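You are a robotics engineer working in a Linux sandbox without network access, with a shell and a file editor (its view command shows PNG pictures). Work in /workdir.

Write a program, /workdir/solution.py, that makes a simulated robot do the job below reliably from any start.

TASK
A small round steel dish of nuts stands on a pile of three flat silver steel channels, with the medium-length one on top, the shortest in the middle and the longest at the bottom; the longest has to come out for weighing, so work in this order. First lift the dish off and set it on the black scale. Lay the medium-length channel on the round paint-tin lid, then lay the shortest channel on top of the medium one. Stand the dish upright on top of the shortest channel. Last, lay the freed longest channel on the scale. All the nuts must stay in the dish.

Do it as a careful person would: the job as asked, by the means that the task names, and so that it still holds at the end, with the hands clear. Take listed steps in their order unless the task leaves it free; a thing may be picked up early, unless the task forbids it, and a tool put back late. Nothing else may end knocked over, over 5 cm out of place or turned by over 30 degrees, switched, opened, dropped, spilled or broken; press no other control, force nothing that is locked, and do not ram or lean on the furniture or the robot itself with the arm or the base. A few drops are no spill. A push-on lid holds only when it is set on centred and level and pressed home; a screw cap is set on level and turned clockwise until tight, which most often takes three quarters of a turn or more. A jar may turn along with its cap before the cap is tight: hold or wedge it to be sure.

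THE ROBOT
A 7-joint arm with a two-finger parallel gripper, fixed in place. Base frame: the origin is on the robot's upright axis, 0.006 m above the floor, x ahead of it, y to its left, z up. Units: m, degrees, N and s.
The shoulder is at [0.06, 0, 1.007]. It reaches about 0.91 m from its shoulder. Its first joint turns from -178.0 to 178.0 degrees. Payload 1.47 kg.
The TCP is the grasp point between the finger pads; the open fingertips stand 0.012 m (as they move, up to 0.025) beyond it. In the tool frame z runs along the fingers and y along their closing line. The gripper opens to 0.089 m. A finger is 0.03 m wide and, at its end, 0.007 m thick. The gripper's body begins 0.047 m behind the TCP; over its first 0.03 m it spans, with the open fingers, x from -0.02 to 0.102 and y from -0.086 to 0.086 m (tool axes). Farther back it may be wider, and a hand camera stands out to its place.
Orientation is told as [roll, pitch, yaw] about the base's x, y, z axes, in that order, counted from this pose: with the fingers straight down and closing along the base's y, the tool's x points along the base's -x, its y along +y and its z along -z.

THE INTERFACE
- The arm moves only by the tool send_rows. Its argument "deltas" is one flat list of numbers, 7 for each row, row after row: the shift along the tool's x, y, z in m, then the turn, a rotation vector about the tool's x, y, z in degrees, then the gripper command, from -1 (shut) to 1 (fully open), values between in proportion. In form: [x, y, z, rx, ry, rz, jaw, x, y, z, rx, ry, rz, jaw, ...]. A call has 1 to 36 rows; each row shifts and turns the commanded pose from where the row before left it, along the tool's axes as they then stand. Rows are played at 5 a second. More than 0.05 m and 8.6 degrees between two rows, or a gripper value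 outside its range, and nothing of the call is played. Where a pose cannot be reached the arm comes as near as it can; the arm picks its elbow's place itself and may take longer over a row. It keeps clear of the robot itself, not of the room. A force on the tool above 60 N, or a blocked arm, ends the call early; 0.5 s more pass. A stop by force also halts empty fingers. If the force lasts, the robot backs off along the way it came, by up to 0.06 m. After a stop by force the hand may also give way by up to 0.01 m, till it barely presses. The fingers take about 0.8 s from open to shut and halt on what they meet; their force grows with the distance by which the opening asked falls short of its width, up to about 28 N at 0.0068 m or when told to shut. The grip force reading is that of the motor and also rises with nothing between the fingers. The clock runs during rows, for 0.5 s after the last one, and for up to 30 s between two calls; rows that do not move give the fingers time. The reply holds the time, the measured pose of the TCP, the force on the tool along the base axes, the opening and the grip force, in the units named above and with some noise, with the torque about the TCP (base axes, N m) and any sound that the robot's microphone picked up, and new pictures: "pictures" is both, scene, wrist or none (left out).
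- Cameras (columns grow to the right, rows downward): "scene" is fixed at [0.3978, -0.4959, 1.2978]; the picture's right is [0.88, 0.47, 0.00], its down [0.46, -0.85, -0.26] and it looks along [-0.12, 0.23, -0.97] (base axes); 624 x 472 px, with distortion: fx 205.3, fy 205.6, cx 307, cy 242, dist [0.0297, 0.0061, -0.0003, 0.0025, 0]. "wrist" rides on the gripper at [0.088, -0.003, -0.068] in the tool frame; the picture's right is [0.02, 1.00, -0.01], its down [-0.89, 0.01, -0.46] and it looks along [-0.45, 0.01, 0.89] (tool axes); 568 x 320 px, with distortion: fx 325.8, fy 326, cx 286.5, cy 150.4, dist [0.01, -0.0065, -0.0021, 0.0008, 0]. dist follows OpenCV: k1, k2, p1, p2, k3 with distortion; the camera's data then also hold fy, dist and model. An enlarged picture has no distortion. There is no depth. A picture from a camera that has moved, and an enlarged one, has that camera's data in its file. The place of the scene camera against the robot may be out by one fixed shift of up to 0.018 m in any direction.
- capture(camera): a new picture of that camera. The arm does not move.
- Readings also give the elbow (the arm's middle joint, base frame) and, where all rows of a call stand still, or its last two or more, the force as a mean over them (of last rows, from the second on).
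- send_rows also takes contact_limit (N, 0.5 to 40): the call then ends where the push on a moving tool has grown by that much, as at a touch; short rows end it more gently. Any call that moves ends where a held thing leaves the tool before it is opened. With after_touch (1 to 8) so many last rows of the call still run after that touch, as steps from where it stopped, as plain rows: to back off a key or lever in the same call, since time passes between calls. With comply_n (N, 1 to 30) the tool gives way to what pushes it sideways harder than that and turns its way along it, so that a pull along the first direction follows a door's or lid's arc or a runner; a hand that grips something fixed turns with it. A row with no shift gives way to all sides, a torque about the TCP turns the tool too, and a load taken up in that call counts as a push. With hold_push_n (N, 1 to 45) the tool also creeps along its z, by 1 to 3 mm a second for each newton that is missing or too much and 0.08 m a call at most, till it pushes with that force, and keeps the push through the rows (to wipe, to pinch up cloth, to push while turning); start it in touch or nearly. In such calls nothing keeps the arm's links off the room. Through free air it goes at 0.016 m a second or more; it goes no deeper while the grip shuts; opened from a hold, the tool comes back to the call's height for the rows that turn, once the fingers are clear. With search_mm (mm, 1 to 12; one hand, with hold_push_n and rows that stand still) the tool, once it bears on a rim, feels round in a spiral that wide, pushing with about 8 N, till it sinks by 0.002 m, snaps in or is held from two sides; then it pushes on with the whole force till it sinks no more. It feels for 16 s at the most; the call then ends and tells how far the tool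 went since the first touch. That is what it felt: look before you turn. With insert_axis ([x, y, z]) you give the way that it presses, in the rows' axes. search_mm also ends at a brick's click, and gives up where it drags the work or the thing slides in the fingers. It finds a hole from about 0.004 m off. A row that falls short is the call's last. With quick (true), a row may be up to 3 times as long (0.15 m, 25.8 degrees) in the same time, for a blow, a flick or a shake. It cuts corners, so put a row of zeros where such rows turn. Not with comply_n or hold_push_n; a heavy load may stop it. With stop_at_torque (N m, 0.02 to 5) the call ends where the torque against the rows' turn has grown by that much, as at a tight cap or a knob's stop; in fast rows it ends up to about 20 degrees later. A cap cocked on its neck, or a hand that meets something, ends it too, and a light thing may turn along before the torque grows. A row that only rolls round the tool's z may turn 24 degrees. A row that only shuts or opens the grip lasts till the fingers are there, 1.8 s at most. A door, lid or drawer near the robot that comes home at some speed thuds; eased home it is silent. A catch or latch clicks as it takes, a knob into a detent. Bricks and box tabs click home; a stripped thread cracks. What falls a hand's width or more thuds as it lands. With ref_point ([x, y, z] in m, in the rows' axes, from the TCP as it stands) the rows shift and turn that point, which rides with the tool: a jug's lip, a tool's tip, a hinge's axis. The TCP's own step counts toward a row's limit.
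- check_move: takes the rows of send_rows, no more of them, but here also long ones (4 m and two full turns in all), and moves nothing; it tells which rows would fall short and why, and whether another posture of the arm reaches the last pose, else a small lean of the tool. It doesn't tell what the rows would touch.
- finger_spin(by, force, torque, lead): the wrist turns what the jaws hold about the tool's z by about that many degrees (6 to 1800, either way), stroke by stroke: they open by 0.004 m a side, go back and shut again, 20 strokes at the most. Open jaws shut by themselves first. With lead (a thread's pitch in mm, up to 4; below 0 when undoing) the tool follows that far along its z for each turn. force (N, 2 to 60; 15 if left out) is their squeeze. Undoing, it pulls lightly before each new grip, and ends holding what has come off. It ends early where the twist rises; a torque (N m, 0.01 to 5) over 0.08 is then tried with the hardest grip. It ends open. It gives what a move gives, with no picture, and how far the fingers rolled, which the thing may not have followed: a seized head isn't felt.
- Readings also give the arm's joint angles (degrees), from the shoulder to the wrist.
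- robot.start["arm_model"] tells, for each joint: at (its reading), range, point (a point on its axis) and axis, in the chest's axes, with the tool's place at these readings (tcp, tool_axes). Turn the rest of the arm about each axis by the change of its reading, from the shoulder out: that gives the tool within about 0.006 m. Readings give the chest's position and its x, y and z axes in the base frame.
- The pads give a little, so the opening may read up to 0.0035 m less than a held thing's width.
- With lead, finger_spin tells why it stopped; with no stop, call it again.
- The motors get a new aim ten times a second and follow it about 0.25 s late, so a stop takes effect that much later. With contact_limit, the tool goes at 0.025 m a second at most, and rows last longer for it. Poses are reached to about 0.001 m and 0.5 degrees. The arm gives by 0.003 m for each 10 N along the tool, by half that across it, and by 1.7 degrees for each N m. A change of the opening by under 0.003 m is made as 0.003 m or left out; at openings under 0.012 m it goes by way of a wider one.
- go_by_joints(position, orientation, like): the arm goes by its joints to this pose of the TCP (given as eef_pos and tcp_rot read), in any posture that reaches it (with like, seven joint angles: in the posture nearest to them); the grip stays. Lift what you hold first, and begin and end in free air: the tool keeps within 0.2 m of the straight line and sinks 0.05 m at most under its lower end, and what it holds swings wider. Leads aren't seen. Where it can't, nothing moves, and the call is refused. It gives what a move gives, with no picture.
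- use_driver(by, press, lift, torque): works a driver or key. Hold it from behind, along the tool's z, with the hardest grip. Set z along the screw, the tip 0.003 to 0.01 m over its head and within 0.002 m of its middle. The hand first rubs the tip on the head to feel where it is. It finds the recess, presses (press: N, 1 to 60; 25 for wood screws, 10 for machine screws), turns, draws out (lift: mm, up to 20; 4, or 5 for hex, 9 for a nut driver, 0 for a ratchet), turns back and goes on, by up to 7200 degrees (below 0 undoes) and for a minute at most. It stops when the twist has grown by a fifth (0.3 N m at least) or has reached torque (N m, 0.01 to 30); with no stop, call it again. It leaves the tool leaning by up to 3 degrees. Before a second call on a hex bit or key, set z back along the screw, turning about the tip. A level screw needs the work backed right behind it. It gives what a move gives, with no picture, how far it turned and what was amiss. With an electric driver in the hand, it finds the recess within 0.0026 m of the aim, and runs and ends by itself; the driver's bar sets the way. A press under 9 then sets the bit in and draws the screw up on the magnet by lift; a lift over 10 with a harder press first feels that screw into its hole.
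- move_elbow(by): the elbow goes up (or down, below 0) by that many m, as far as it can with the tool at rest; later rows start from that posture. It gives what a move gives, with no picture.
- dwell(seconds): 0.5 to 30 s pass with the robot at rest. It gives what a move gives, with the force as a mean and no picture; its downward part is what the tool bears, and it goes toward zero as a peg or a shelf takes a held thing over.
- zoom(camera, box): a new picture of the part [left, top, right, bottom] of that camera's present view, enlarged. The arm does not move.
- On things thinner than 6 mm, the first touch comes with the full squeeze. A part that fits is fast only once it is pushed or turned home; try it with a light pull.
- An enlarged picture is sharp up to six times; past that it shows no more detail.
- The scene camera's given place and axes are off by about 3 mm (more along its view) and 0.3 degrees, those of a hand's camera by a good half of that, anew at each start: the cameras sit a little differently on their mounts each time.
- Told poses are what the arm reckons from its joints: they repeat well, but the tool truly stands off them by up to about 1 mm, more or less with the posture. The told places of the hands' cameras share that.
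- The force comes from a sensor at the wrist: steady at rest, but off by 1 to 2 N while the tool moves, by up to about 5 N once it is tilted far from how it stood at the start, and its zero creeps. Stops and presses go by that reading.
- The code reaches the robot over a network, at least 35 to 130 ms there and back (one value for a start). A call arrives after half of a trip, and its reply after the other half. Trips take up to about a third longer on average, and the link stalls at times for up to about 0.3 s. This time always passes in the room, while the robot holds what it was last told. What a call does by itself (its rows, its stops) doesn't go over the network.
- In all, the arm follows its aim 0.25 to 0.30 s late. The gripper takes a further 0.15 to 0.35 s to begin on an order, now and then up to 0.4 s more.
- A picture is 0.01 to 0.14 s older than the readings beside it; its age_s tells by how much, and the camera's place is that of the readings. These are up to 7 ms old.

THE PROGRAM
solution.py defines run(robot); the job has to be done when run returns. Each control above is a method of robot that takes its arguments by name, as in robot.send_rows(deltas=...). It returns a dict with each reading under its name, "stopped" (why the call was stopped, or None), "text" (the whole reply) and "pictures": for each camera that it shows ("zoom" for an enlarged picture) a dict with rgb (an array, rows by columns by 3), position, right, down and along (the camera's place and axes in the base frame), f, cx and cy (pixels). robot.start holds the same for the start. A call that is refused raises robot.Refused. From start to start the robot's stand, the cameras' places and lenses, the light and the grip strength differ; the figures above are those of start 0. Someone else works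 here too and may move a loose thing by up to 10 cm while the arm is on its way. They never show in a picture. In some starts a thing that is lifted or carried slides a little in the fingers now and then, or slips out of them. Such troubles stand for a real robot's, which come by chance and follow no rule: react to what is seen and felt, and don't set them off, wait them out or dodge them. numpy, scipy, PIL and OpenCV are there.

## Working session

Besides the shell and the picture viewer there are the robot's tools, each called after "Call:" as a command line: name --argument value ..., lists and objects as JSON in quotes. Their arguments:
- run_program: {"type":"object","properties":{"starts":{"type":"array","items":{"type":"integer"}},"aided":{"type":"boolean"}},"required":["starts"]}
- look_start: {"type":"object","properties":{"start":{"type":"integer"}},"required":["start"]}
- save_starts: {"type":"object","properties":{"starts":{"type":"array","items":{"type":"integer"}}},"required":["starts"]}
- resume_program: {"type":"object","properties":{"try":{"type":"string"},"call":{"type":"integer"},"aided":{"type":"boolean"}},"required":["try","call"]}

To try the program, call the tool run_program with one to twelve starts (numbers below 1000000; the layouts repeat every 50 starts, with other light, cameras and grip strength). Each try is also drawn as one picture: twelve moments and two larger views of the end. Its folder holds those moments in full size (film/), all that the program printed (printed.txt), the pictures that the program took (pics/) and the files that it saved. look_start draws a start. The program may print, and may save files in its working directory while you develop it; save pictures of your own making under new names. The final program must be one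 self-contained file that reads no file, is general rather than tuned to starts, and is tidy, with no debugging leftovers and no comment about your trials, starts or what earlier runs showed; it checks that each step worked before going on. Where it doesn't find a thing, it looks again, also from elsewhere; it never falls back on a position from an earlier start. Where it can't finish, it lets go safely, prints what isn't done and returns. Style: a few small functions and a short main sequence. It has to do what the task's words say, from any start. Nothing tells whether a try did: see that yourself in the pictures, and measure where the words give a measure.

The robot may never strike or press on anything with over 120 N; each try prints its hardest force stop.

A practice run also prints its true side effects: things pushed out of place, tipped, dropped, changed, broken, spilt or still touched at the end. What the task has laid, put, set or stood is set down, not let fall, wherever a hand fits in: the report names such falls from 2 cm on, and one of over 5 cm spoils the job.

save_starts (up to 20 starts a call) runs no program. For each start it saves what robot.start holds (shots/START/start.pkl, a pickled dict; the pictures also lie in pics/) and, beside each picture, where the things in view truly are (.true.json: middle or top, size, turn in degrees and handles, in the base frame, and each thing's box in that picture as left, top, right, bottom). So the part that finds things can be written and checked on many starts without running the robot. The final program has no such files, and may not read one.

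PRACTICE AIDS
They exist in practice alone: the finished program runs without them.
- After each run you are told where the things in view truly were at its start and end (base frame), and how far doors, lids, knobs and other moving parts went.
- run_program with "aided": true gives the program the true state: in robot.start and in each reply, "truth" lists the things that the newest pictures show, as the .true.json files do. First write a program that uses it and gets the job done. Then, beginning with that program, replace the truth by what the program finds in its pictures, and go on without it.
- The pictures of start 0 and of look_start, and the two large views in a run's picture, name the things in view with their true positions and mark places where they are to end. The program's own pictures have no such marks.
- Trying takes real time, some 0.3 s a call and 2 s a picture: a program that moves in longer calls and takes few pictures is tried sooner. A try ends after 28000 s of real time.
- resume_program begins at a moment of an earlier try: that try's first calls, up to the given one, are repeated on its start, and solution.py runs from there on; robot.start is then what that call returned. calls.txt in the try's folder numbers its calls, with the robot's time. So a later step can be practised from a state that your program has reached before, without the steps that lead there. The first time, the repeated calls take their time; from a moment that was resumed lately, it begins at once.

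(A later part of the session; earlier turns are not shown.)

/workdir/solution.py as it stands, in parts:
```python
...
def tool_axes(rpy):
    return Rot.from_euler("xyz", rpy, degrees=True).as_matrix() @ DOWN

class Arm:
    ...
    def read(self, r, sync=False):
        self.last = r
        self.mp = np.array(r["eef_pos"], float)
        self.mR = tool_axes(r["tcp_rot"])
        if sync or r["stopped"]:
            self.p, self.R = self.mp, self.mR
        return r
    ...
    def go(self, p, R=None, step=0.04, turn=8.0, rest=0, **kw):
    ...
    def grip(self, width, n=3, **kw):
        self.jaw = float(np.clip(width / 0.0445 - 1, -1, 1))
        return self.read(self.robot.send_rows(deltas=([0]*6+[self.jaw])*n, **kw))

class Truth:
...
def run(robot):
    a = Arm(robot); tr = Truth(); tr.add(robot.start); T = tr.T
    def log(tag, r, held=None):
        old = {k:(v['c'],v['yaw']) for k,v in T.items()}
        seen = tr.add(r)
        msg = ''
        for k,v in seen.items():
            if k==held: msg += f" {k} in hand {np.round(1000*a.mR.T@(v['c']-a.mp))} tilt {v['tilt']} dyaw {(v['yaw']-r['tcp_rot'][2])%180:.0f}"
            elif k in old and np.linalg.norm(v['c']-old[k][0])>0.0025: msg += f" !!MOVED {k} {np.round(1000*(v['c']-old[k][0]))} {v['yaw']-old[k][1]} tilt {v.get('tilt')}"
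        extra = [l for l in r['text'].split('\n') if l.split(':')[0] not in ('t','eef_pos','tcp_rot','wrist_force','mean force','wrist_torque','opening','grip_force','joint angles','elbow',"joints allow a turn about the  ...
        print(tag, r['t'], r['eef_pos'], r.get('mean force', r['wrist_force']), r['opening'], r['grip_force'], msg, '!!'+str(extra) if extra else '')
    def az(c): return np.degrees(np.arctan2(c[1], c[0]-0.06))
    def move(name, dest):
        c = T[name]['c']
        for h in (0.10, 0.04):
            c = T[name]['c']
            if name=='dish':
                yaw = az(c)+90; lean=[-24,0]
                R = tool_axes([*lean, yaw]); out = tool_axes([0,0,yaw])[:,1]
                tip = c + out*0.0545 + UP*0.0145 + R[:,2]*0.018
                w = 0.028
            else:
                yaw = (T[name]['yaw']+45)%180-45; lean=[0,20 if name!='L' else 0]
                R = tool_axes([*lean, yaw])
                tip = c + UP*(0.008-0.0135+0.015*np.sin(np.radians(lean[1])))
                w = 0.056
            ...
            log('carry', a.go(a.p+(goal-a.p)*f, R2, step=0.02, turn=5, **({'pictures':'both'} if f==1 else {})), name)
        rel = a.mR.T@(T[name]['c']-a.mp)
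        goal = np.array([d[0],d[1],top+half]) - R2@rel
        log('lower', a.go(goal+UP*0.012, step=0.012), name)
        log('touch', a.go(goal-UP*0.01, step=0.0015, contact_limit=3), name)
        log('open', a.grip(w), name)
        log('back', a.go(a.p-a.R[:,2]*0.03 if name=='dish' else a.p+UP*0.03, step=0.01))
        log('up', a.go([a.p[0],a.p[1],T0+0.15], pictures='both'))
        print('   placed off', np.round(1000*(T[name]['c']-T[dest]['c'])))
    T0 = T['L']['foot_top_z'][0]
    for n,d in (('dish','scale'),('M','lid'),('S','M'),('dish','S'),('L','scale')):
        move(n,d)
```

```bash
cd /workdir; cat runs/005_start0/printed.txt | cut -c1-250 | head -60
```

```text
dish above 2.6 [0.4273, -0.378, 0.9354] [0.4, -1.3, 0.4] 0.0281 0.1  
dish above 3.6 [0.4274, -0.3782, 0.8759] [0.4, -0.9, 0.0] 0.0281 0.1  
at 6.5 [0.4269, -0.3784, 0.8358] [0.56, -1.41, 0.38] 0.0281 0.1  
shut 8.3 [0.4269, -0.3784, 0.8355] [0.56, -1.35, 0.42] 0.0057 27.6  dish in hand [ -1. -44.  39.] tilt 2 dyaw 8 
lift 9.6 [0.4267, -0.3793, 0.8457] [0.4, -1.1, -0.5] 0.0057 27.0  dish in hand [ -1. -44.  39.] tilt 2 dyaw 8 
lift 11.2 [0.4266, -0.3785, 0.861] [0.39, -1.24, -0.52] 0.0057 27.3  dish in hand [ -1. -44.  39.] tilt 2 dyaw 8 
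carry 12.7 [0.4783, -0.3203, 0.8607] [0.7, -1.1, -0.2] 0.0057 26.7  dish in hand [ -1. -44.  39.] tilt 2 dyaw 8 
carry 14.2 [0.5274, -0.2637, 0.8608] [0.6, -1.8, 0.1] 0.0057 27.1  dish in hand [ -1. -44.  38.] tilt 2 dyaw 7 
carry 15.6 [0.5735, -0.2138, 0.8609] [0.5, -1.5, 0.3] 0.0057 27.1  dish in hand [ -1. -44.  39.] tilt 2 dyaw 8 
carry 16.5 [0.5732, -0.2138, 0.861] [0.55, -1.41, 0.4] 0.0057 27.2  dish in hand [ -1. -43.  39.] tilt 2 dyaw 8 
lower 17.9 [0.5741, -0.2138, 0.8163] [0.5, -1.4, 0.3] 0.0057 26.5  dish in hand [ -1. -44.  39.] tilt 2 dyaw 8 
touch 20.4 [0.574, -0.2141, 0.8054] [0.8, -1.0, 1.6] 0.0057 27.3  dish in hand [ -1. -44.  39.] tilt 2 dyaw 8 
open 22.1 [0.574, -0.2141, 0.8054] [0.75, -1.25, 1.32] 0.0281 0.0  dish in hand [ -1. -43.  41.] tilt 0 dyaw 8 
back 23.4 [0.5621, -0.2098, 0.8328] [0.7, -1.0, 1.1] 0.0281 0.0  
up 24.4 [0.5622, -0.2095, 0.904] [0.6, -1.3, 1.2] 0.0281 0.1  
   placed off [ 0. -1. 14.]
M above 26.4 [0.4718, -0.4143, 0.9163] [-0.3, -0.4, -1.9] 0.0559 0.1  
M above 27.4 [0.4731, -0.4132, 0.8564] [-0.2, 0.4, -1.4] 0.0559 0.2  
at 30.3 [0.4716, -0.4132, 0.8155] [-0.12, 0.48, -1.94] 0.0559 0.0  
shut 32.1 [0.4716, -0.4132, 0.8156] [-0.14, 0.52, -1.83] 0.0367 27.6  M in hand [-0. -0. 23.] tilt 0 dyaw 0 
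lift 33.4 [0.4726, -0.4134, 0.8256] [-0.4, 0.4, -3.2] 0.0367 27.8  M in hand [ 0.  1. 23.] tilt 0 dyaw 0 
lift 35.2 [0.4723, -0.4131, 0.8582] [-0.11, 0.46, -3.0] 0.0367 27.2  M in hand [-1.  0. 27.] tilt 0 dyaw 0 
carry 37.0 [0.4363, -0.4885, 0.858] [0.1, -0.4, -2.7] 0.0367 26.9  M in hand [-1.  1. 27.] tilt 0 dyaw 0 
carry 38.7 [0.3989, -0.564, 0.8581] [0.2, -0.1, -2.4] 0.0367 27.9  M in hand [-2.  0. 27.] tilt 0 dyaw 0 
carry 40.3 [0.3587, -0.6406, 0.8586] [0.8, -0.5, -1.7] 0.0367 27.5  M in hand [-4.  1. 31.] tilt 2 dyaw 0 
carry 41.2 [0.3573, -0.6412, 0.858] [0.45, -0.79, -1.63] 0.0367 27.5  M in hand [-3.  0. 31.] tilt 2 dyaw 0 
lower 42.7 [0.3584, -0.642, 0.8117] [0.5, -1.0, -1.3] 0.0367 27.8  M in hand [-4.  1. 31.] tilt 3 dyaw 0 
touch 45.3 [0.3585, -0.6424, 0.8014] [0.2, -0.5, 0.1] 0.0367 27.8  M in hand [-4.  0. 31.] tilt 2 dyaw 0 
open 47.2 [0.3585, -0.6425, 0.8014] [0.34, -0.69, -0.26] 0.0564 0.1  M in hand [-4.  0. 31.] tilt 2 dyaw 0 
back 48.6 [0.3585, -0.6419, 0.8314] [0.4, -0.5, -0.4] 0.0564 0.2  
up 49.8 [0.3588, -0.6431, 0.9044] [0.5, -0.7, -0.5] 0.0564 0.1  
   placed off [ 0. -1. 11.]
S above 52.3 [0.4715, -0.412, 0.9014] [0.0, 0.6, -1.6] 0.0564 0.0  
S above 53.3 [0.4716, -0.4126, 0.8418] [0.0, 0.6, -1.3] 0.0564 0.1  
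at 56.2 [0.4716, -0.413, 0.8014] [-0.13, 0.56, -1.82] 0.0564 0.0  
shut 58.0 [0.4716, -0.413, 0.8016] [-0.17, 0.58, -1.73] 0.0367 27.8  S in hand [-0.  1. 25.] tilt 0 dyaw 180 
lift 59.3 [0.4712, -0.4125, 0.8113] [-0.2, 0.6, -2.5] 0.0367 27.7  S in hand [-0. -0. 26.] tilt 0 dyaw 180 
lift 61.3 [0.4714, -0.4127, 0.8599] [-0.24, 0.51, -2.47] 0.0367 28.0  S in hand [-0.  0. 25.] tilt 0 dyaw 180 
carry 63.2 [0.4361, -0.4884, 0.8594] [-0.4, -0.2, -2.1] 0.0367 27.1  S in hand [-0.  1. 25.] tilt 0 dyaw 180 
carry 64.8 [0.3996, -0.5638, 0.86] [0.8, -0.4, -1.8] 0.0367 27.6  S in hand [-0.  0. 25.] tilt 0 dyaw 0 
carry 66.5 [0.3581, -0.6411, 0.8583] [0.6, -0.6, -1.0] 0.0367 27.4  S in hand [-1.  0. 24.] tilt 0 dyaw 180 
carry 67.3 [0.3576, -0.6411, 0.8588] [0.3, -0.77, -0.98] 0.0367 27.4  S in hand [-1.  1. 25.] tilt 0 dyaw 180 
lower 68.8 [0.3583, -0.6416, 0.8225] [0.2, -0.9, -0.8] 0.0367 27.7  S in hand [-2.  0. 25.] tilt 0 dyaw 180 
touch 71.6 [0.3583, -0.6428, 0.8118] [0.5, -0.6, 0.4] 0.0367 28.2  S in hand [-1.  1. 25.] tilt 0 dyaw 180 
open 73.4 [0.3584, -0.6428, 0.8119] [0.32, -0.76, -0.22] 0.0559 0.0  S in hand [-1.  1. 26.] tilt 2 dyaw 180 
back 74.9 [0.3576, -0.6421, 0.8418] [0.4, -0.8, -0.5] 0.0559 0.0  
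up 76.1 [0.3583, -0.6414, 0.9041] [0.2, -0.5, -0.1] 0.0559 0.1  
   placed off [ 0. -1. 16.]
dish above 79.3 [0.5725, -0.2113, 0.9066] [0.9, -1.4, 1.1] 0.0281 0.0  
dish above 80.4 [0.5727, -0.2114, 0.8459] [1.1, -1.4, 1.3] 0.0281 0.0  
at 83.3 [0.5729, -0.2119, 0.8063] [0.75, -1.32, 1.1] 0.0281 0.1  
shut 85.1 [0.573, -0.2119, 0.806] [0.64, -1.24, 1.2] 0.0059 27.6  dish in hand [ -0. -44.  39.] tilt 2 dyaw 9 
lift 86.4 [0.5732, -0.2119, 0.8161] [0.5, -1.1, 0.4] 0.0059 26.9  dish in hand [ -1. -43.  39.] tilt 2 dyaw 9 
lift 88.4 [0.5726, -0.2115, 0.861] [0.54, -1.12, 0.28] 0.0059 27.2  dish in hand [ -1. -44.  39.] tilt 2 dyaw 9 
carry 90.8 [0.4875, -0.3461, 0.8619] [0.4, -1.5, -0.2] 0.0059 26.8  dish in hand [ -1. -44.  39.] tilt 2 dyaw 9 
carry 93.2 [0.4067, -0.4763, 0.8609] [0.3, -1.3, -0.5] 0.0059 27.4  dish in hand [ -1. -44.  39.] tilt 2 dyaw 9 
carry 95.4 [0.3363, -0.5999, 0.8605] [0.4, -0.7, -1.4] 0.0059 27.2  dish in hand [ -0. -44.  39.] tilt 2 dyaw 9 
carry 96.3 [0.3363, -0.5997, 0.8609] [0.47, -0.87, -1.21] 0.0059 26.7  dish in hand [ -0. -43.  39.] tilt 3 dyaw 9 
lower 97.3 [0.3382, -0.5985, 0.8387] [0.3, -0.7, -1.2] 0.0059 27.3  dish in hand [ -0. -44.  39.] tilt 3 dyaw 9 
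touch 100.0 [0.3371, -0.5989, 0.8281] [0.4, -0.9, 0.7] 0.0059 26.9  dish in hand [ -0. -44.  39.] tilt 3 dyaw 9 
```

View /workdir/runs/005_start0/film.png

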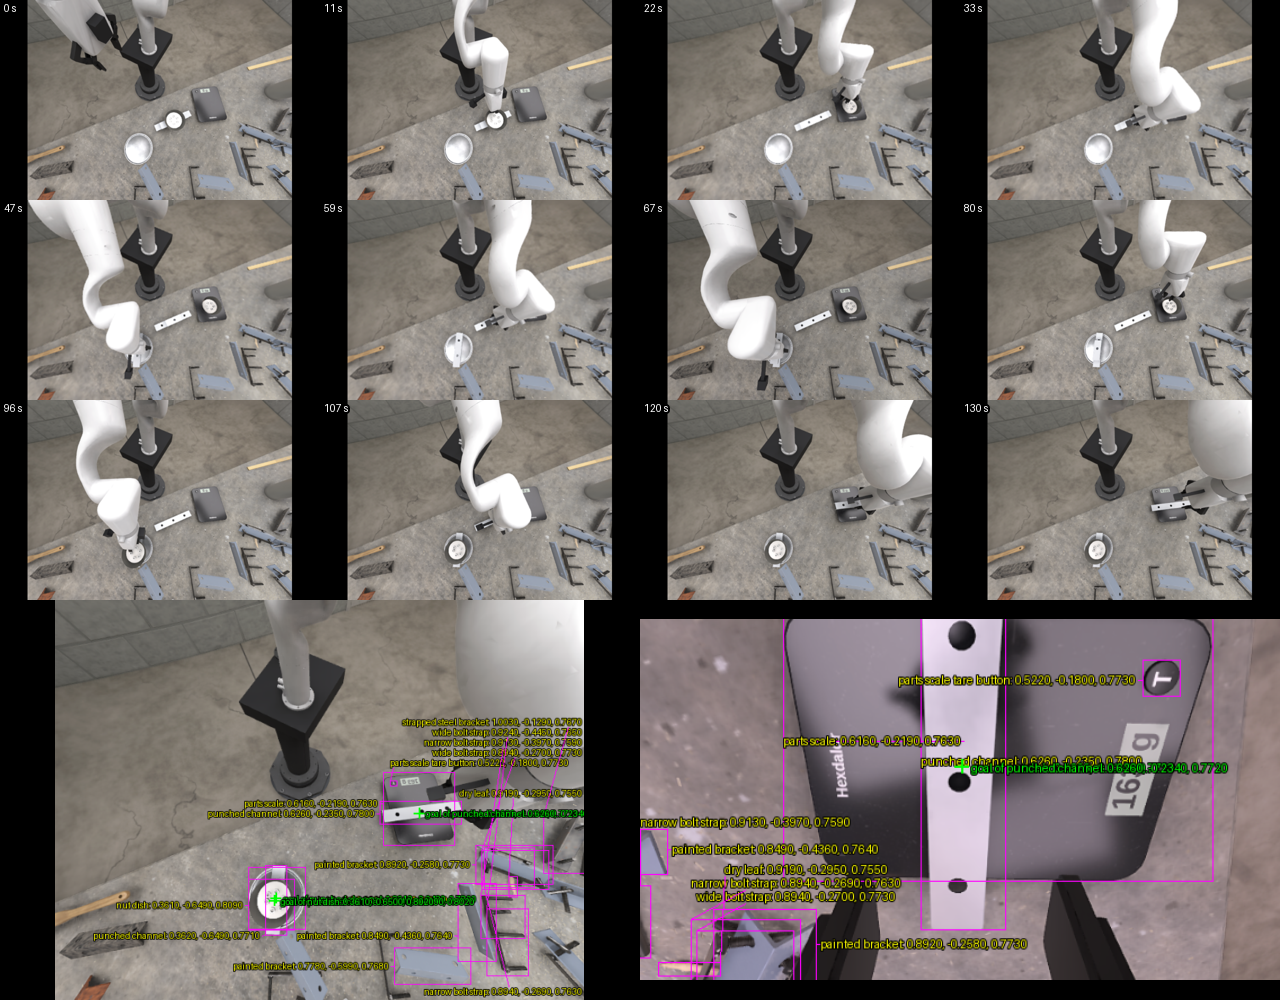

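```bash
cd /workdir; python3 - <<'E'
s=open('solution.py').read()
s=s.replace("""    def log(tag, r, held=None):""","""    out_=open('log.txt','w'); shots=[dict(tag='start',pics=robot.start['pictures'],T=dict(T),p=a.mp,R=a.mR,held=None,opening=0.0888)]
    def log(tag, r, held=None):""")
s=s.replace("""'!!'+str(extra) if extra else '')""","""'!!'+str(extra) if extra else '', file=out_, flush=True)
        if r['pictures']: shots.append(dict(tag=tag,pics=r['pictures'],T=dict(T),p=a.mp,R=a.mR,held=held,opening=r['opening'],seen=list(seen)))
        if held and tag not in ('open',) and (r['opening']<0.002 or (r['stopped'] and 'as much as' not in r['stopped'])): raise KeyboardInterrupt
    cam0 = robot.start['pictures']['wrist']; cpos = a.mR.T@(cam0['position']-a.mp); cax = a.mR.T@cam0['along']
    def look(name, yaw, dist=0.33):
        R = tool_axes([0,20,yaw]); c = T[name]['c']
        p = c - R@(cpos+cax*dist)
        r = np.hypot(p[0]-0.06,p[1])
        if r>0.66: p[:2] = [0.06,0]+(p[:2]-[0.06,0])*0.66/r
        log('look '+name, a.go(p, R, rest=1, pictures='both'))""")
s=s.replace("""        c = T[name]['c']
        for h in (0.10, 0.04):""","""        c = T[name]['c']
        look(name, az(c)+90)
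        for h in (0.10, 0.04, 0.04):""")
s=s.replace("lean=[-24,0]","lean=[-26,0]")
s=s.replace("print('   placed off', np.round(1000*(T[name]['c']-T[dest]['c'])))","print('   placed off', np.round(1000*(T[name]['c']-T[dest]['c'])), file=out_); look(dest, yaw)")
s=s.replace("""        move(n,d)
""","""        for k in range(3):
            try:
                if (n,d,k)==('dish','scale',0): look('lid',45); look('scale',45)
                move(n,d); break
            except KeyboardInterrupt:
                log('!!lost', a.grip(0.05 if n!='dish' else 0.028, pictures='both'))
                log('up', a.go([a.p[0],a.p[1],T0+0.15], pictures='both'))
                print('!!  lies', T[n], T0, [t['centre'] for t in a.last['truth'] if t['name']=='nut'] if n=='dish' else '', file=out_)
    pickle.dump(shots, open('shots.pkl','wb')); out_.close()
""")
open('solution.py','w').write(s)
E
cp solution.py aided.py
```

```text
(no output)
```

Call:
run_program --starts '[1,2,3,4,5,6,7,8,9,10,11,12]' --aided true

```text
start 1: the program ran to its end; ended at 168 s after 98 calls; force stops 0; side effects: punched channel was let fall 3 cm into its place; picture: runs/006_start1/film.png
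truly, at the start (base frame, m): nut dish middle [0.42, -0.536, 0.818], turned -139.0 degrees; parts scale pan top [0.631, -0.379, 0.773], turned -145.0 degrees; punched channel middle [0.42, -0.536, 0.795], turned -139.0 degrees; paint tin lid middle [0.212, -0.635, 0.758], turned -134.0 degrees; punched channel middle [0.42, -0.536, 0.779], turned -139.0 degrees; punched channel middle [0.42, -0.536, 0.763], turned -139.0 degrees
truly, at the end (base frame, m): 
truly, parts that move: parts scale tare button slides from 0 (shut) to 2 (open) mm: -0 at the start, -0 to -0 on the way, -0 at the end

start 2: the program ran to its end; ended at 158 s after 92 calls; force stops 0; side effects: none; picture: runs/006_start2/film.png
truly, at the start (base frame, m): nut dish middle [0.449, -0.536, 0.816], turned -138.0 degrees; parts scale pan top [0.644, -0.373, 0.771], turned -129.0 degrees; punched channel middle [0.449, -0.536, 0.793], turned -138.0 degrees; paint tin lid middle [0.243, -0.721, 0.759], turned -116.0 degrees; punched channel middle [0.449, -0.536, 0.777], turned -138.0 degrees; punched channel middle [0.449, -0.536, 0.761], turned -138.0 degrees; nut middle [0.441, -0.517, 0.808], turned -176.0 degrees; nut middle [0.463, -0.52, 0.808], turned 161.0 degrees; nut middle [0.428, -0.535, 0.808], turned -153.0 degrees; parts scale tare button middle [0.529, -0.349, 0.772], slid to -0.0 (shut 0.0, open 0.002); nut middle [0.434, -0.55, 0.808], turned 92.0 degrees; nut middle [0.47, -0.54, 0.808], turned 138.0 degrees; nut middle [0.455, -0.556, 0.808], turned 115.0 degrees; parts scale middle [0.63, -0.361, 0.762], turned -129.0 degrees
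truly, at the end (base frame, m): nut dish middle [0.245, -0.724, 0.809], turned -157.0 degrees; parts scale pan top [0.644, -0.373, 0.771], turned -129.0 degrees; punched channel middle [0.244, -0.723, 0.77], turned -76.0 degrees; paint tin lid middle [0.243, -0.721, 0.759], turned -116.0 degrees; punched channel middle [0.646, -0.374, 0.779], turned -129.0 degrees; parts scale middle [0.63, -0.361, 0.762], turned -129.0 degrees; parts scale tare button middle [0.529, -0.349, 0.772], slid to -0.0 (shut 0.0, open 0.002); painted bracket middle [0.895, -0.445, 0.773], turned -4.0 degrees; wide bolt strap middle [0.895, -0.457, 0.773], turned -4.0 degrees; dry leaf middle [0.867, -0.485, 0.755], turned -102.0 degrees; narrow bolt strap middle [0.895, -0.456, 0.763], turned -4.0 degrees; painted bracket middle [0.824, -0.614, 0.763], turned 114.0 degrees; narrow bolt strap middle [0.893, -0.586, 0.758], turned -71.0 degrees
truly, parts that move: parts scale tare button slides from 0 (shut) to 2 (open) mm: -0 at the start, -0 to -0 on the way, -0 at the end

start 3: the program ran to its end; ended at 156 s after 92 calls; force stops 0; side effects: none; picture: runs/006_start3/film.png
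truly, at the start (base frame, m): nut dish middle [0.411, -0.451, 0.824], turned -138.0 degrees; parts scale pan top [0.614, -0.306, 0.779], turned -127.0 degrees; punched channel middle [0.411, -0.451, 0.801], turned -138.0 degrees; paint tin lid middle [0.218, -0.596, 0.767], turned -100.0 degrees; punched channel middle [0.411, -0.451, 0.785], turned -138.0 degrees; punched channel middle [0.411, -0.451, 0.769], turned -138.0 degrees; nut middle [0.39, -0.45, 0.817], turned -153.0 degrees; nut middle [0.396, -0.465, 0.817], turned 92.0 degrees; nut middle [0.403, -0.432, 0.817], turned -176.0 degrees
truly, at the end (base frame, m): nut dish middle [0.219, -0.594, 0.816], turned -162.0 degrees; parts scale pan top [0.614, -0.306, 0.779], turned -127.0 degrees; punched channel middle [0.218, -0.595, 0.778], turned -75.0 degrees; paint tin lid middle [0.218, -0.595, 0.767], turned -100.0 degrees; punched channel middle [0.613, -0.305, 0.787], turned -127.0 degrees; parts scale middle [0.6, -0.295, 0.77], turned -127.0 degrees; parts scale tare button middle [0.498, -0.288, 0.78], slid to -0.0 (shut 0.0, open 0.002); wide bolt strap middle [0.857, -0.375, 0.781], turned -4.0 degrees; painted bracket middle [0.858, -0.363, 0.781], turned -4.0 degrees; narrow bolt strap middle [0.857, -0.374, 0.771], turned -4.0 degrees; dry leaf middle [0.862, -0.424, 0.763], turned -113.0 degrees; painted bracket middle [0.786, -0.531, 0.772], turned 113.0 degrees; narrow bolt strap middle [0.855, -0.503, 0.766], turned -72.0 degrees; wide bolt strap middle [0.858, -0.553, 0.773], turned -69.0 degrees; strapped steel bracket middle [0.989, -0.254, 0.775], turned -111.0 degrees; wide bolt strap middle [0.995, -0.257, 0.788], turned -111.0 degrees
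truly, parts that move: parts scale tare button slides from 0 (shut) to 2 (open) mm: -0 at the start, -0 to -0 on the way, -0 at the end

start 4: the program ran to its end; ended at 161 s after 92 calls; force stops 0; side effects: none; picture: runs/006_start4/film.png
truly, at the start (base frame, m): nut dish middle [0.435, -0.441, 0.815], turned -131.0 degrees; parts scale pan top [0.613, -0.255, 0.771], turned -111.0 degrees; punched channel middle [0.435, -0.441, 0.793], turned -131.0 degrees; paint tin lid middle [0.253, -0.674, 0.759], turned -157.0 degrees; punched channel middle [0.435, -0.441, 0.777], turned -131.0 degrees; punched channel middle [0.435, -0.441, 0.761], turned -131.0 degrees; nut middle [0.414, -0.442, 0.808], turned -146.0 degrees; nut middle [0.421, -0.457, 0.808], turned 99.0 degrees; nut middle [0.424, -0.423, 0.808], turned -169.0 degrees; nut middle [0.443, -0.46, 0.808], turned 122.0 degrees; nut middle [0.446, -0.423, 0.808], turned 168.0 degrees; nut middle [0.456, -0.443, 0.808], turned 145.0 degrees; parts scale tare button middle [0.496, -0.268, 0.772], slid to -0.0 (shut 0.0, open 0.002)
truly, at the end (base frame, m): nut dish middle [0.254, -0.674, 0.808], turned -153.0 degrees; parts scale pan top [0.613, -0.255, 0.771], turned -111.0 degrees; punched channel middle [0.253, -0.674, 0.77], turned -74.0 degrees; paint tin lid middle [0.253, -0.674, 0.759], turned -157.0 degrees; punched channel middle [0.614, -0.256, 0.779], turned -111.0 degrees; parts scale middle [0.596, -0.249, 0.762], turned -111.0 degrees; parts scale tare button middle [0.496, -0.268, 0.772], slid to -0.0 (shut 0.0, open 0.002); painted bracket middle [0.867, -0.296, 0.772], turned 3.0 degrees; wide bolt strap middle [0.867, -0.309, 0.772], turned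 3.0 degrees; narrow bolt strap middle [0.867, -0.307, 0.762], turned 3.0 degrees; dry leaf middle [0.87, -0.339, 0.754], turned -113.0 degrees; painted bracket middle [0.816, -0.473, 0.763], turned 121.0 degrees; narrow bolt strap middle [0.882, -0.436, 0.758], turned -64.0 degrees
truly, parts that move: parts scale tare button slides from 0 (shut) to 2 (open) mm: -0 at the start, -0 to -0 on the way, -0 at the end

start 5: the program ran to its end; ended at 157 s after 92 calls; force stops 0; side effects: none; picture: runs/006_start5/film.png
truly, at the start (base frame, m): nut dish middle [0.434, -0.515, 0.832], turned -136.0 degrees; parts scale pan top [0.614, -0.362, 0.788], turned -153.0 degrees; punched channel middle [0.434, -0.515, 0.81], turned -136.0 degrees; paint tin lid middle [0.246, -0.733, 0.776], turned -81.0 degrees; punched channel middle [0.434, -0.515, 0.794], turned -136.0 degrees; punched channel middle [0.434, -0.515, 0.778], turned -136.0 degrees
truly, at the end (base frame, m): nut dish middle [0.245, -0.733, 0.826], turned -155.0 degrees; parts scale pan top [0.614, -0.362, 0.788], turned -153.0 degrees; punched channel middle [0.245, -0.733, 0.787], turned -76.0 degrees; paint tin lid middle [0.246, -0.733, 0.776], turned -81.0 degrees; punched channel middle [0.616, -0.362, 0.796], turned -153.0 degrees; parts scale middle [0.606, -0.346, 0.779], turned -153.0 degrees; parts scale tare button middle [0.518, -0.295, 0.789], slid to -0.0 (shut 0.0, open 0.002); painted bracket middle [0.877, -0.408, 0.789], turned -2.0 degrees; wide bolt strap middle [0.876, -0.421, 0.789], turned -2.0 degrees; narrow bolt strap middle [0.876, -0.419, 0.779], turned -2.0 degrees; dry leaf middle [0.87, -0.452, 0.771], turned -100.0 degrees; painted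 bracket middle [0.811, -0.579, 0.78], turned 116.0 degrees; narrow bolt strap middle [0.879, -0.549, 0.775], turned -69.0 degrees; painted bracket middle [0.698, -0.71, 0.784], turned 139.0 degrees; wide bolt strap middle [0.884, -0.599, 0.781], turned -67.0 degrees
truly, parts that move: parts scale tare button slides from 0 (shut) to 2 (open) mm: -0 at the start, -0 to -0 on the way, -0 at the end

start 6: the program ran to its end; ended at 167 s after 92 calls; force stops 0; side effects: none; picture: runs/006_start6/film.png
truly, at the start (base frame, m): nut dish middle [0.439, -0.437, 0.83], turned -137.0 degrees; parts scale pan top [0.649, -0.272, 0.785], turned -122.0 degrees; punched channel middle [0.439, -0.437, 0.807], turned -137.0 degrees; paint tin lid middle [0.205, -0.625, 0.772], turned -113.0 degrees; punched channel middle [0.439, -0.437, 0.791], turned -137.0 degrees; punched channel middle [0.439, -0.437, 0.775], turned -137.0 degrees; nut middle [0.418, -0.436, 0.822], turned -152.0 degrees; nut middle [0.424, -0.451, 0.822], turned 93.0 degrees; nut middle [0.286, -0.64, 0.77], turned 62.0 degrees; nut middle [0.43, -0.418, 0.822], turned -175.0 degrees; nut middle [0.445, -0.457, 0.822], turned 116.0 degrees; nut middle [0.452, -0.42, 0.822], turned 162.0 degrees; nut middle [0.46, -0.441, 0.822], turned 139.0 degrees
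truly, at the end (base frame, m): nut dish middle [0.207, -0.624, 0.822], turned -165.0 degrees; parts scale pan top [0.649, -0.272, 0.785], turned -122.0 degrees; punched channel middle [0.205, -0.625, 0.784], turned -77.0 degrees; paint tin lid middle [0.205, -0.626, 0.772], turned -113.0 degrees; punched channel middle [0.65, -0.274, 0.793], turned -122.0 degrees; parts scale middle [0.633, -0.263, 0.776], turned -122.0 degrees; parts scale tare button middle [0.531, -0.263, 0.786], slid to -0.0 (shut 0.0, open 0.002); wide bolt strap middle [0.883, -0.351, 0.787], turned -3.0 degrees; painted bracket middle [0.883, -0.338, 0.786], turned -3.0 degrees; narrow bolt strap middle [0.883, -0.349, 0.777], turned -3.0 degrees; painted bracket middle [0.815, -0.508, 0.777], turned 115.0 degrees; dry leaf middle [0.895, -0.387, 0.769], turned -108.0 degrees; narrow bolt strap middle [0.884, -0.479, 0.772], turned -70.0 degrees; wide bolt strap middle [0.888, -0.529, 0.779], turned -68.0 degrees
truly, parts that move: parts scale tare button slides from 0 (shut) to 2 (open) mm: -0 at the start, -0 to -0 on the way, -0 at the end

start 7: the program ran to its end; ended at 180 s after 122 calls; force stops 0; side effects: none; picture: runs/006_start7/film.png
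truly, at the start (base frame, m): nut dish middle [0.409, -0.443, 0.83], turned -135.0 degrees; parts scale pan top [0.609, -0.267, 0.786], turned -122.0 degrees; punched channel middle [0.409, -0.443, 0.808], turned -135.0 degrees; paint tin lid middle [0.202, -0.573, 0.771], turned -109.0 degrees; punched channel middle [0.409, -0.443, 0.776], turned -135.0 degrees; parts scale tare button middle [0.491, -0.259, 0.787], slid to -0.0 (shut 0.0, open 0.002); parts scale middle [0.594, -0.258, 0.777], turned -122.0 degrees
truly, at the end (base frame, m): nut dish middle [0.409, -0.443, 0.83], turned -135.0 degrees; parts scale pan top [0.609, -0.267, 0.786], turned -122.0 degrees; punched channel middle [0.409, -0.443, 0.808], turned -135.0 degrees; paint tin lid middle [0.202, -0.573, 0.771], turned -109.0 degrees; punched channel middle [0.409, -0.443, 0.792], turned -135.0 degrees; punched channel middle [0.409, -0.443, 0.776], turned -135.0 degrees; nut middle [0.399, -0.425, 0.823], turned -173.0 degrees; nut middle [0.388, -0.443, 0.823], turned -150.0 degrees; nut middle [0.421, -0.426, 0.823], turned 164.0 degrees; nut middle [0.394, -0.458, 0.823], turned 95.0 degrees; nut middle [0.429, -0.447, 0.823], turned 141.0 degrees; nut middle [0.415, -0.463, 0.823], turned 118.0 degrees; parts scale tare button middle [0.491, -0.259, 0.787], slid to -0.0 (shut 0.0, open 0.002); parts scale middle [0.594, -0.258, 0.777], turned -122.0 degrees
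truly, parts that move: parts scale tare button slides from 0 (shut) to 2 (open) mm: -0 at the start, -0 to -0 on the way, -0 at the end

start 8: the program ran to its end; ended at 165 s after 92 calls; force stops 0; side effects: none; picture: runs/006_start8/film.png
truly, at the start (base frame, m): nut dish middle [0.432, -0.54, 0.819], turned -142.0 degrees; parts scale pan top [0.631, -0.393, 0.774], turned -139.0 degrees; punched channel middle [0.432, -0.54, 0.796], turned -142.0 degrees; paint tin lid middle [0.228, -0.74, 0.763], turned -159.0 degrees; punched channel middle [0.432, -0.54, 0.764], turned -142.0 degrees
truly, at the end (base frame, m): nut dish middle [0.226, -0.741, 0.812], turned -179.0 degrees; parts scale pan top [0.631, -0.393, 0.774], turned -139.0 degrees; punched channel middle [0.227, -0.742, 0.774], turned -77.0 degrees; paint tin lid middle [0.228, -0.74, 0.762], turned -159.0 degrees; punched channel middle [0.63, -0.392, 0.782], turned -139.0 degrees; parts scale middle [0.619, -0.38, 0.765], turned -139.0 degrees; parts scale tare button middle [0.521, -0.352, 0.775], slid to -0.0 (shut 0.0, open 0.002); painted bracket middle [0.883, -0.477, 0.775], turned -7.0 degrees; wide bolt strap middle [0.882, -0.49, 0.776], turned -7.0 degrees; narrow bolt strap middle [0.882, -0.488, 0.766], turned -7.0 degrees; dry leaf middle [0.879, -0.519, 0.758], turned -114.0 degrees; painted bracket middle [0.802, -0.641, 0.766], turned 110.0 degrees; narrow bolt strap middle [0.872, -0.618, 0.761], turned -75.0 degrees; wide bolt strap middle [0.873, -0.668, 0.768], turned -72.0 degrees
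truly, parts that move: parts scale tare button slides from 0 (shut) to 2 (open) mm: -0 at the start, -0 to -0 on the way, -0 at the end

start 9: the program ran to its end; ended at 165 s after 92 calls; force stops 0; side effects: none; picture: runs/006_start9/film.png
truly, at the start (base frame, m): nut dish middle [0.438, -0.505, 0.82], turned -139.0 degrees; parts scale pan top [0.636, -0.355, 0.776], turned -121.0 degrees; punched channel middle [0.438, -0.505, 0.798], turned -139.0 degrees; paint tin lid middle [0.286, -0.675, 0.764], turned -166.0 degrees; punched channel middle [0.438, -0.505, 0.782], turned -139.0 degrees; punched channel middle [0.438, -0.505, 0.766], turned -139.0 degrees; parts scale tare button middle [0.519, -0.348, 0.777], slid to -0.0 (shut 0.0, open 0.002); parts scale middle [0.621, -0.346, 0.767], turned -121.0 degrees
truly, at the end (base frame, m): nut dish middle [0.288, -0.677, 0.813], turned -170.0 degrees; parts scale pan top [0.636, -0.355, 0.776], turned -121.0 degrees; punched channel middle [0.287, -0.676, 0.775], turned -72.0 degrees; paint tin lid middle [0.286, -0.675, 0.764], turned -167.0 degrees; punched channel middle [0.635, -0.353, 0.784], turned -121.0 degrees; parts scale middle [0.621, -0.346, 0.767], turned -121.0 degrees; parts scale tare button middle [0.519, -0.348, 0.777], slid to -0.0 (shut 0.0, open 0.002); painted bracket middle [0.886, -0.421, 0.777], turned -5.0 degrees; wide bolt strap middle [0.885, -0.433, 0.777], turned -5.0 degrees; narrow bolt strap middle [0.885, -0.432, 0.767], turned -5.0 degrees; dry leaf middle [0.869, -0.473, 0.759], turned -116.0 degrees; painted bracket middle [0.812, -0.588, 0.768], turned 113.0 degrees; narrow bolt strap middle [0.881, -0.562, 0.763], turned -72.0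 degrees; wide bolt strap middle [0.884, -0.612, 0.769], turned -70.0 degrees; brush can middle [0.948, -0.094, 0.815], turned -104.0 degrees
truly, parts that move: parts scale tare button slides from 0 (shut) to 2 (open) mm: -0 at the start, -0 to -0 on the way, -0 at the end

start 10: the program ran to its end; ended at 153 s after 92 calls; force stops 0; side effects: none; picture: runs/006_start10/film.png
truly, at the start (base frame, m): nut dish middle [0.414, -0.526, 0.814], turned -141.0 degrees; parts scale pan top [0.628, -0.374, 0.769], turned -130.0 degrees; punched channel middle [0.414, -0.526, 0.791], turned -141.0 degrees; paint tin lid middle [0.261, -0.714, 0.757], turned -143.0 degrees; punched channel middle [0.414, -0.526, 0.775], turned -141.0 degrees; punched channel middle [0.414, -0.526, 0.759], turned -141.0 degrees; parts scale tare button middle [0.513, -0.349, 0.77], slid to -0.0 (shut 0.0, open 0.002); nut middle [0.406, -0.506, 0.806], turned -179.0 degrees; nut middle [0.428, -0.51, 0.806], turned 158.0 degrees; nut middle [0.393, -0.524, 0.806], turned -156.0 degrees; nut middle [0.434, -0.531, 0.806], turned 135.0 degrees; parts scale middle [0.614, -0.363, 0.76], turned -130.0 degrees; nut middle [0.397, -0.539, 0.806], turned 89.0 degrees; nut middle [0.418, -0.546, 0.806], turned 112.0 degrees
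truly, at the end (base frame, m): nut dish middle [0.262, -0.715, 0.807], turned -156.0 degrees; parts scale pan top [0.628, -0.374, 0.769], turned -130.0 degrees; punched channel middle [0.262, -0.715, 0.769], turned -74.0 degrees; paint tin lid middle [0.261, -0.714, 0.757], turned -143.0 degrees; punched channel middle [0.262, -0.715, 0.785], turned -74.0 degrees; punched channel middle [0.629, -0.375, 0.777], turned -130.0 degrees; parts scale middle [0.614, -0.363, 0.76], turned -130.0 degrees; parts scale tare button middle [0.513, -0.349, 0.77], slid to -0.0 (shut 0.0, open 0.002); wide bolt strap middle [0.863, -0.471, 0.771], turned -7.0 degrees; painted bracket middle [0.864, -0.459, 0.77], turned -7.0 degrees; narrow bolt strap middle [0.863, -0.47, 0.761], turned -7.0 degrees; dry leaf middle [0.853, -0.526, 0.753], turned -106.0 degrees; painted bracket middle [0.784, -0.623, 0.761], turned 111.0 degrees; narrow bolt strap middle [0.854, -0.599, 0.756], turned -74.0 degrees; wide bolt strap middle [0.855, -0.649, 0.763], turned -72.0 degrees
truly, parts that move: parts scale tare button slides from 0 (shut) to 2 (open) mm: -0 at the start, -0 to -0 on the way, -0 at the end

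start 11: the program ran to its end; ended at 202 s after 116 calls; force stops 0; side effects: none; picture: runs/006_start11/film.png
truly, at the start (base frame, m): nut dish middle [0.492, -0.467, 0.827], turned -129.0 degrees; parts scale pan top [0.677, -0.29, 0.782], turned -114.0 degrees; punched channel middle [0.492, -0.467, 0.804], turned -129.0 degrees; paint tin lid middle [0.318, -0.717, 0.77], turned -174.0 degrees; punched channel middle [0.492, -0.467, 0.788], turned -129.0 degrees; punched channel middle [0.492, -0.467, 0.772], turned -129.0 degrees; nut middle [0.471, -0.469, 0.819], turned -144.0 degrees; nut middle [0.48, -0.449, 0.819], turned -167.0 degrees; nut middle [0.479, -0.483, 0.819], turned 101.0 degrees
truly, at the end (base frame, m): nut dish middle [0.218, -0.782, 0.782], turned -16.0 degrees; parts scale pan top [0.677, -0.29, 0.782], turned -114.0 degrees; punched channel middle [0.56, -0.517, 0.772], turned -123.0 degrees; paint tin lid middle [0.318, -0.717, 0.77], turned -174.0 degrees; punched channel middle [0.461, -0.45, 0.772], turned -122.0 degrees; punched channel middle [0.531, -0.493, 0.772], turned -123.0 degrees; parts scale tare button middle [0.56, -0.298, 0.783], slid to -0.0 (shut 0.0, open 0.002); parts scale middle [0.66, -0.283, 0.773], turned -114.0 degrees; wide bolt strap middle [0.727, -0.688, 0.769], turned -59.0 degrees; painted bracket middle [0.566, -0.804, 0.788], turned 82.0 degrees; painted bracket middle [0.8, -0.653, 0.779], turned 171.0 degrees; painted bracket middle [0.874, -0.486, 0.774], turned 123.0 degrees; narrow bolt strap middle [0.938, -0.448, 0.769], turned -63.0 degrees; dry leaf middle [0.909, -0.348, 0.766], turned -111.0 degrees; wide bolt strap middle [0.949, -0.496, 0.776],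 turned -60.0 degrees
truly, parts that move: parts scale tare button slides from 0 (shut) to 2 (open) mm: -0 at the start, -0 to -0 on the way, -0 at the end

start 12: the program ran to its end; ended at 157 s after 92 calls; force stops 0; side effects: channel was dropped, not set down; picture: runs/006_start12/film.png
truly, at the start (base frame, m): nut dish middle [0.479, -0.475, 0.818], turned -138.0 degrees; parts scale pan top [0.676, -0.33, 0.773], turned -133.0 degrees; punched channel middle [0.479, -0.475, 0.795], turned -138.0 degrees; paint tin lid middle [0.268, -0.582, 0.759], turned -114.0 degrees; punched channel middle [0.479, -0.475, 0.779], turned -138.0 degrees; punched channel middle [0.479, -0.475, 0.763], turned -138.0 degrees; parts scale tare button middle [0.562, -0.299, 0.774], slid to -0.0 (shut 0.0, open 0.002); nut middle [0.471, -0.456, 0.811], turned -176.0 degrees; nut middle [0.492, -0.459, 0.811], turned 161.0 degrees; nut middle [0.458, -0.474, 0.811], turned -153.0 degrees; nut middle [0.5, -0.48, 0.811], turned 138.0 degrees; nut middle [0.464, -0.489, 0.811], turned 92.0 degrees; nut middle [0.485, -0.496, 0.811], turned 115.0 degrees; parts scale middle [0.663, -0.318, 0.764], turned -133.0 degrees
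truly, at the end (base frame, m): nut dish middle [0.287, -0.478, 0.774], turned -155.0 degrees; parts scale pan top [0.676, -0.33, 0.773], turned -133.0 degrees; punched channel middle [0.051, -0.688, 0.763], turned -73.0 degrees; paint tin lid middle [0.268, -0.582, 0.759], turned -114.0 degrees; punched channel middle [0.434, -0.423, 0.763], turned -144.0 degrees; punched channel middle [0.675, -0.329, 0.781], turned -133.0 degrees; parts scale middle [0.663, -0.318, 0.764], turned -133.0 degrees; parts scale tare button middle [0.562, -0.299, 0.774], slid to -0.0 (shut 0.0, open 0.002); wide bolt strap middle [0.925, -0.397, 0.775], turned -4.0 degrees; painted bracket middle [0.925, -0.385, 0.775], turned -4.0 degrees; narrow bolt strap middle [0.925, -0.396, 0.765], turned -4.0 degrees; dry leaf middle [0.918, -0.452, 0.757], turned -103.0 degrees; painted bracket middle [0.854, -0.554, 0.766], turned 114.0 degrees; narrow bolt strap middle [0.923, -0.526, 0.76], turned -71.0 degrees; nut middle [0.305, -0.461, 0.765], turned 148.0 degrees; painted bracket middle [0.744, -0.677, 0.77], turned 132.0 degrees
truly, parts that move: parts scale tare button slides from 0 (shut) to 2 (open) mm: -0 at the start, -0 to -0 on the way, -0 at the end
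```

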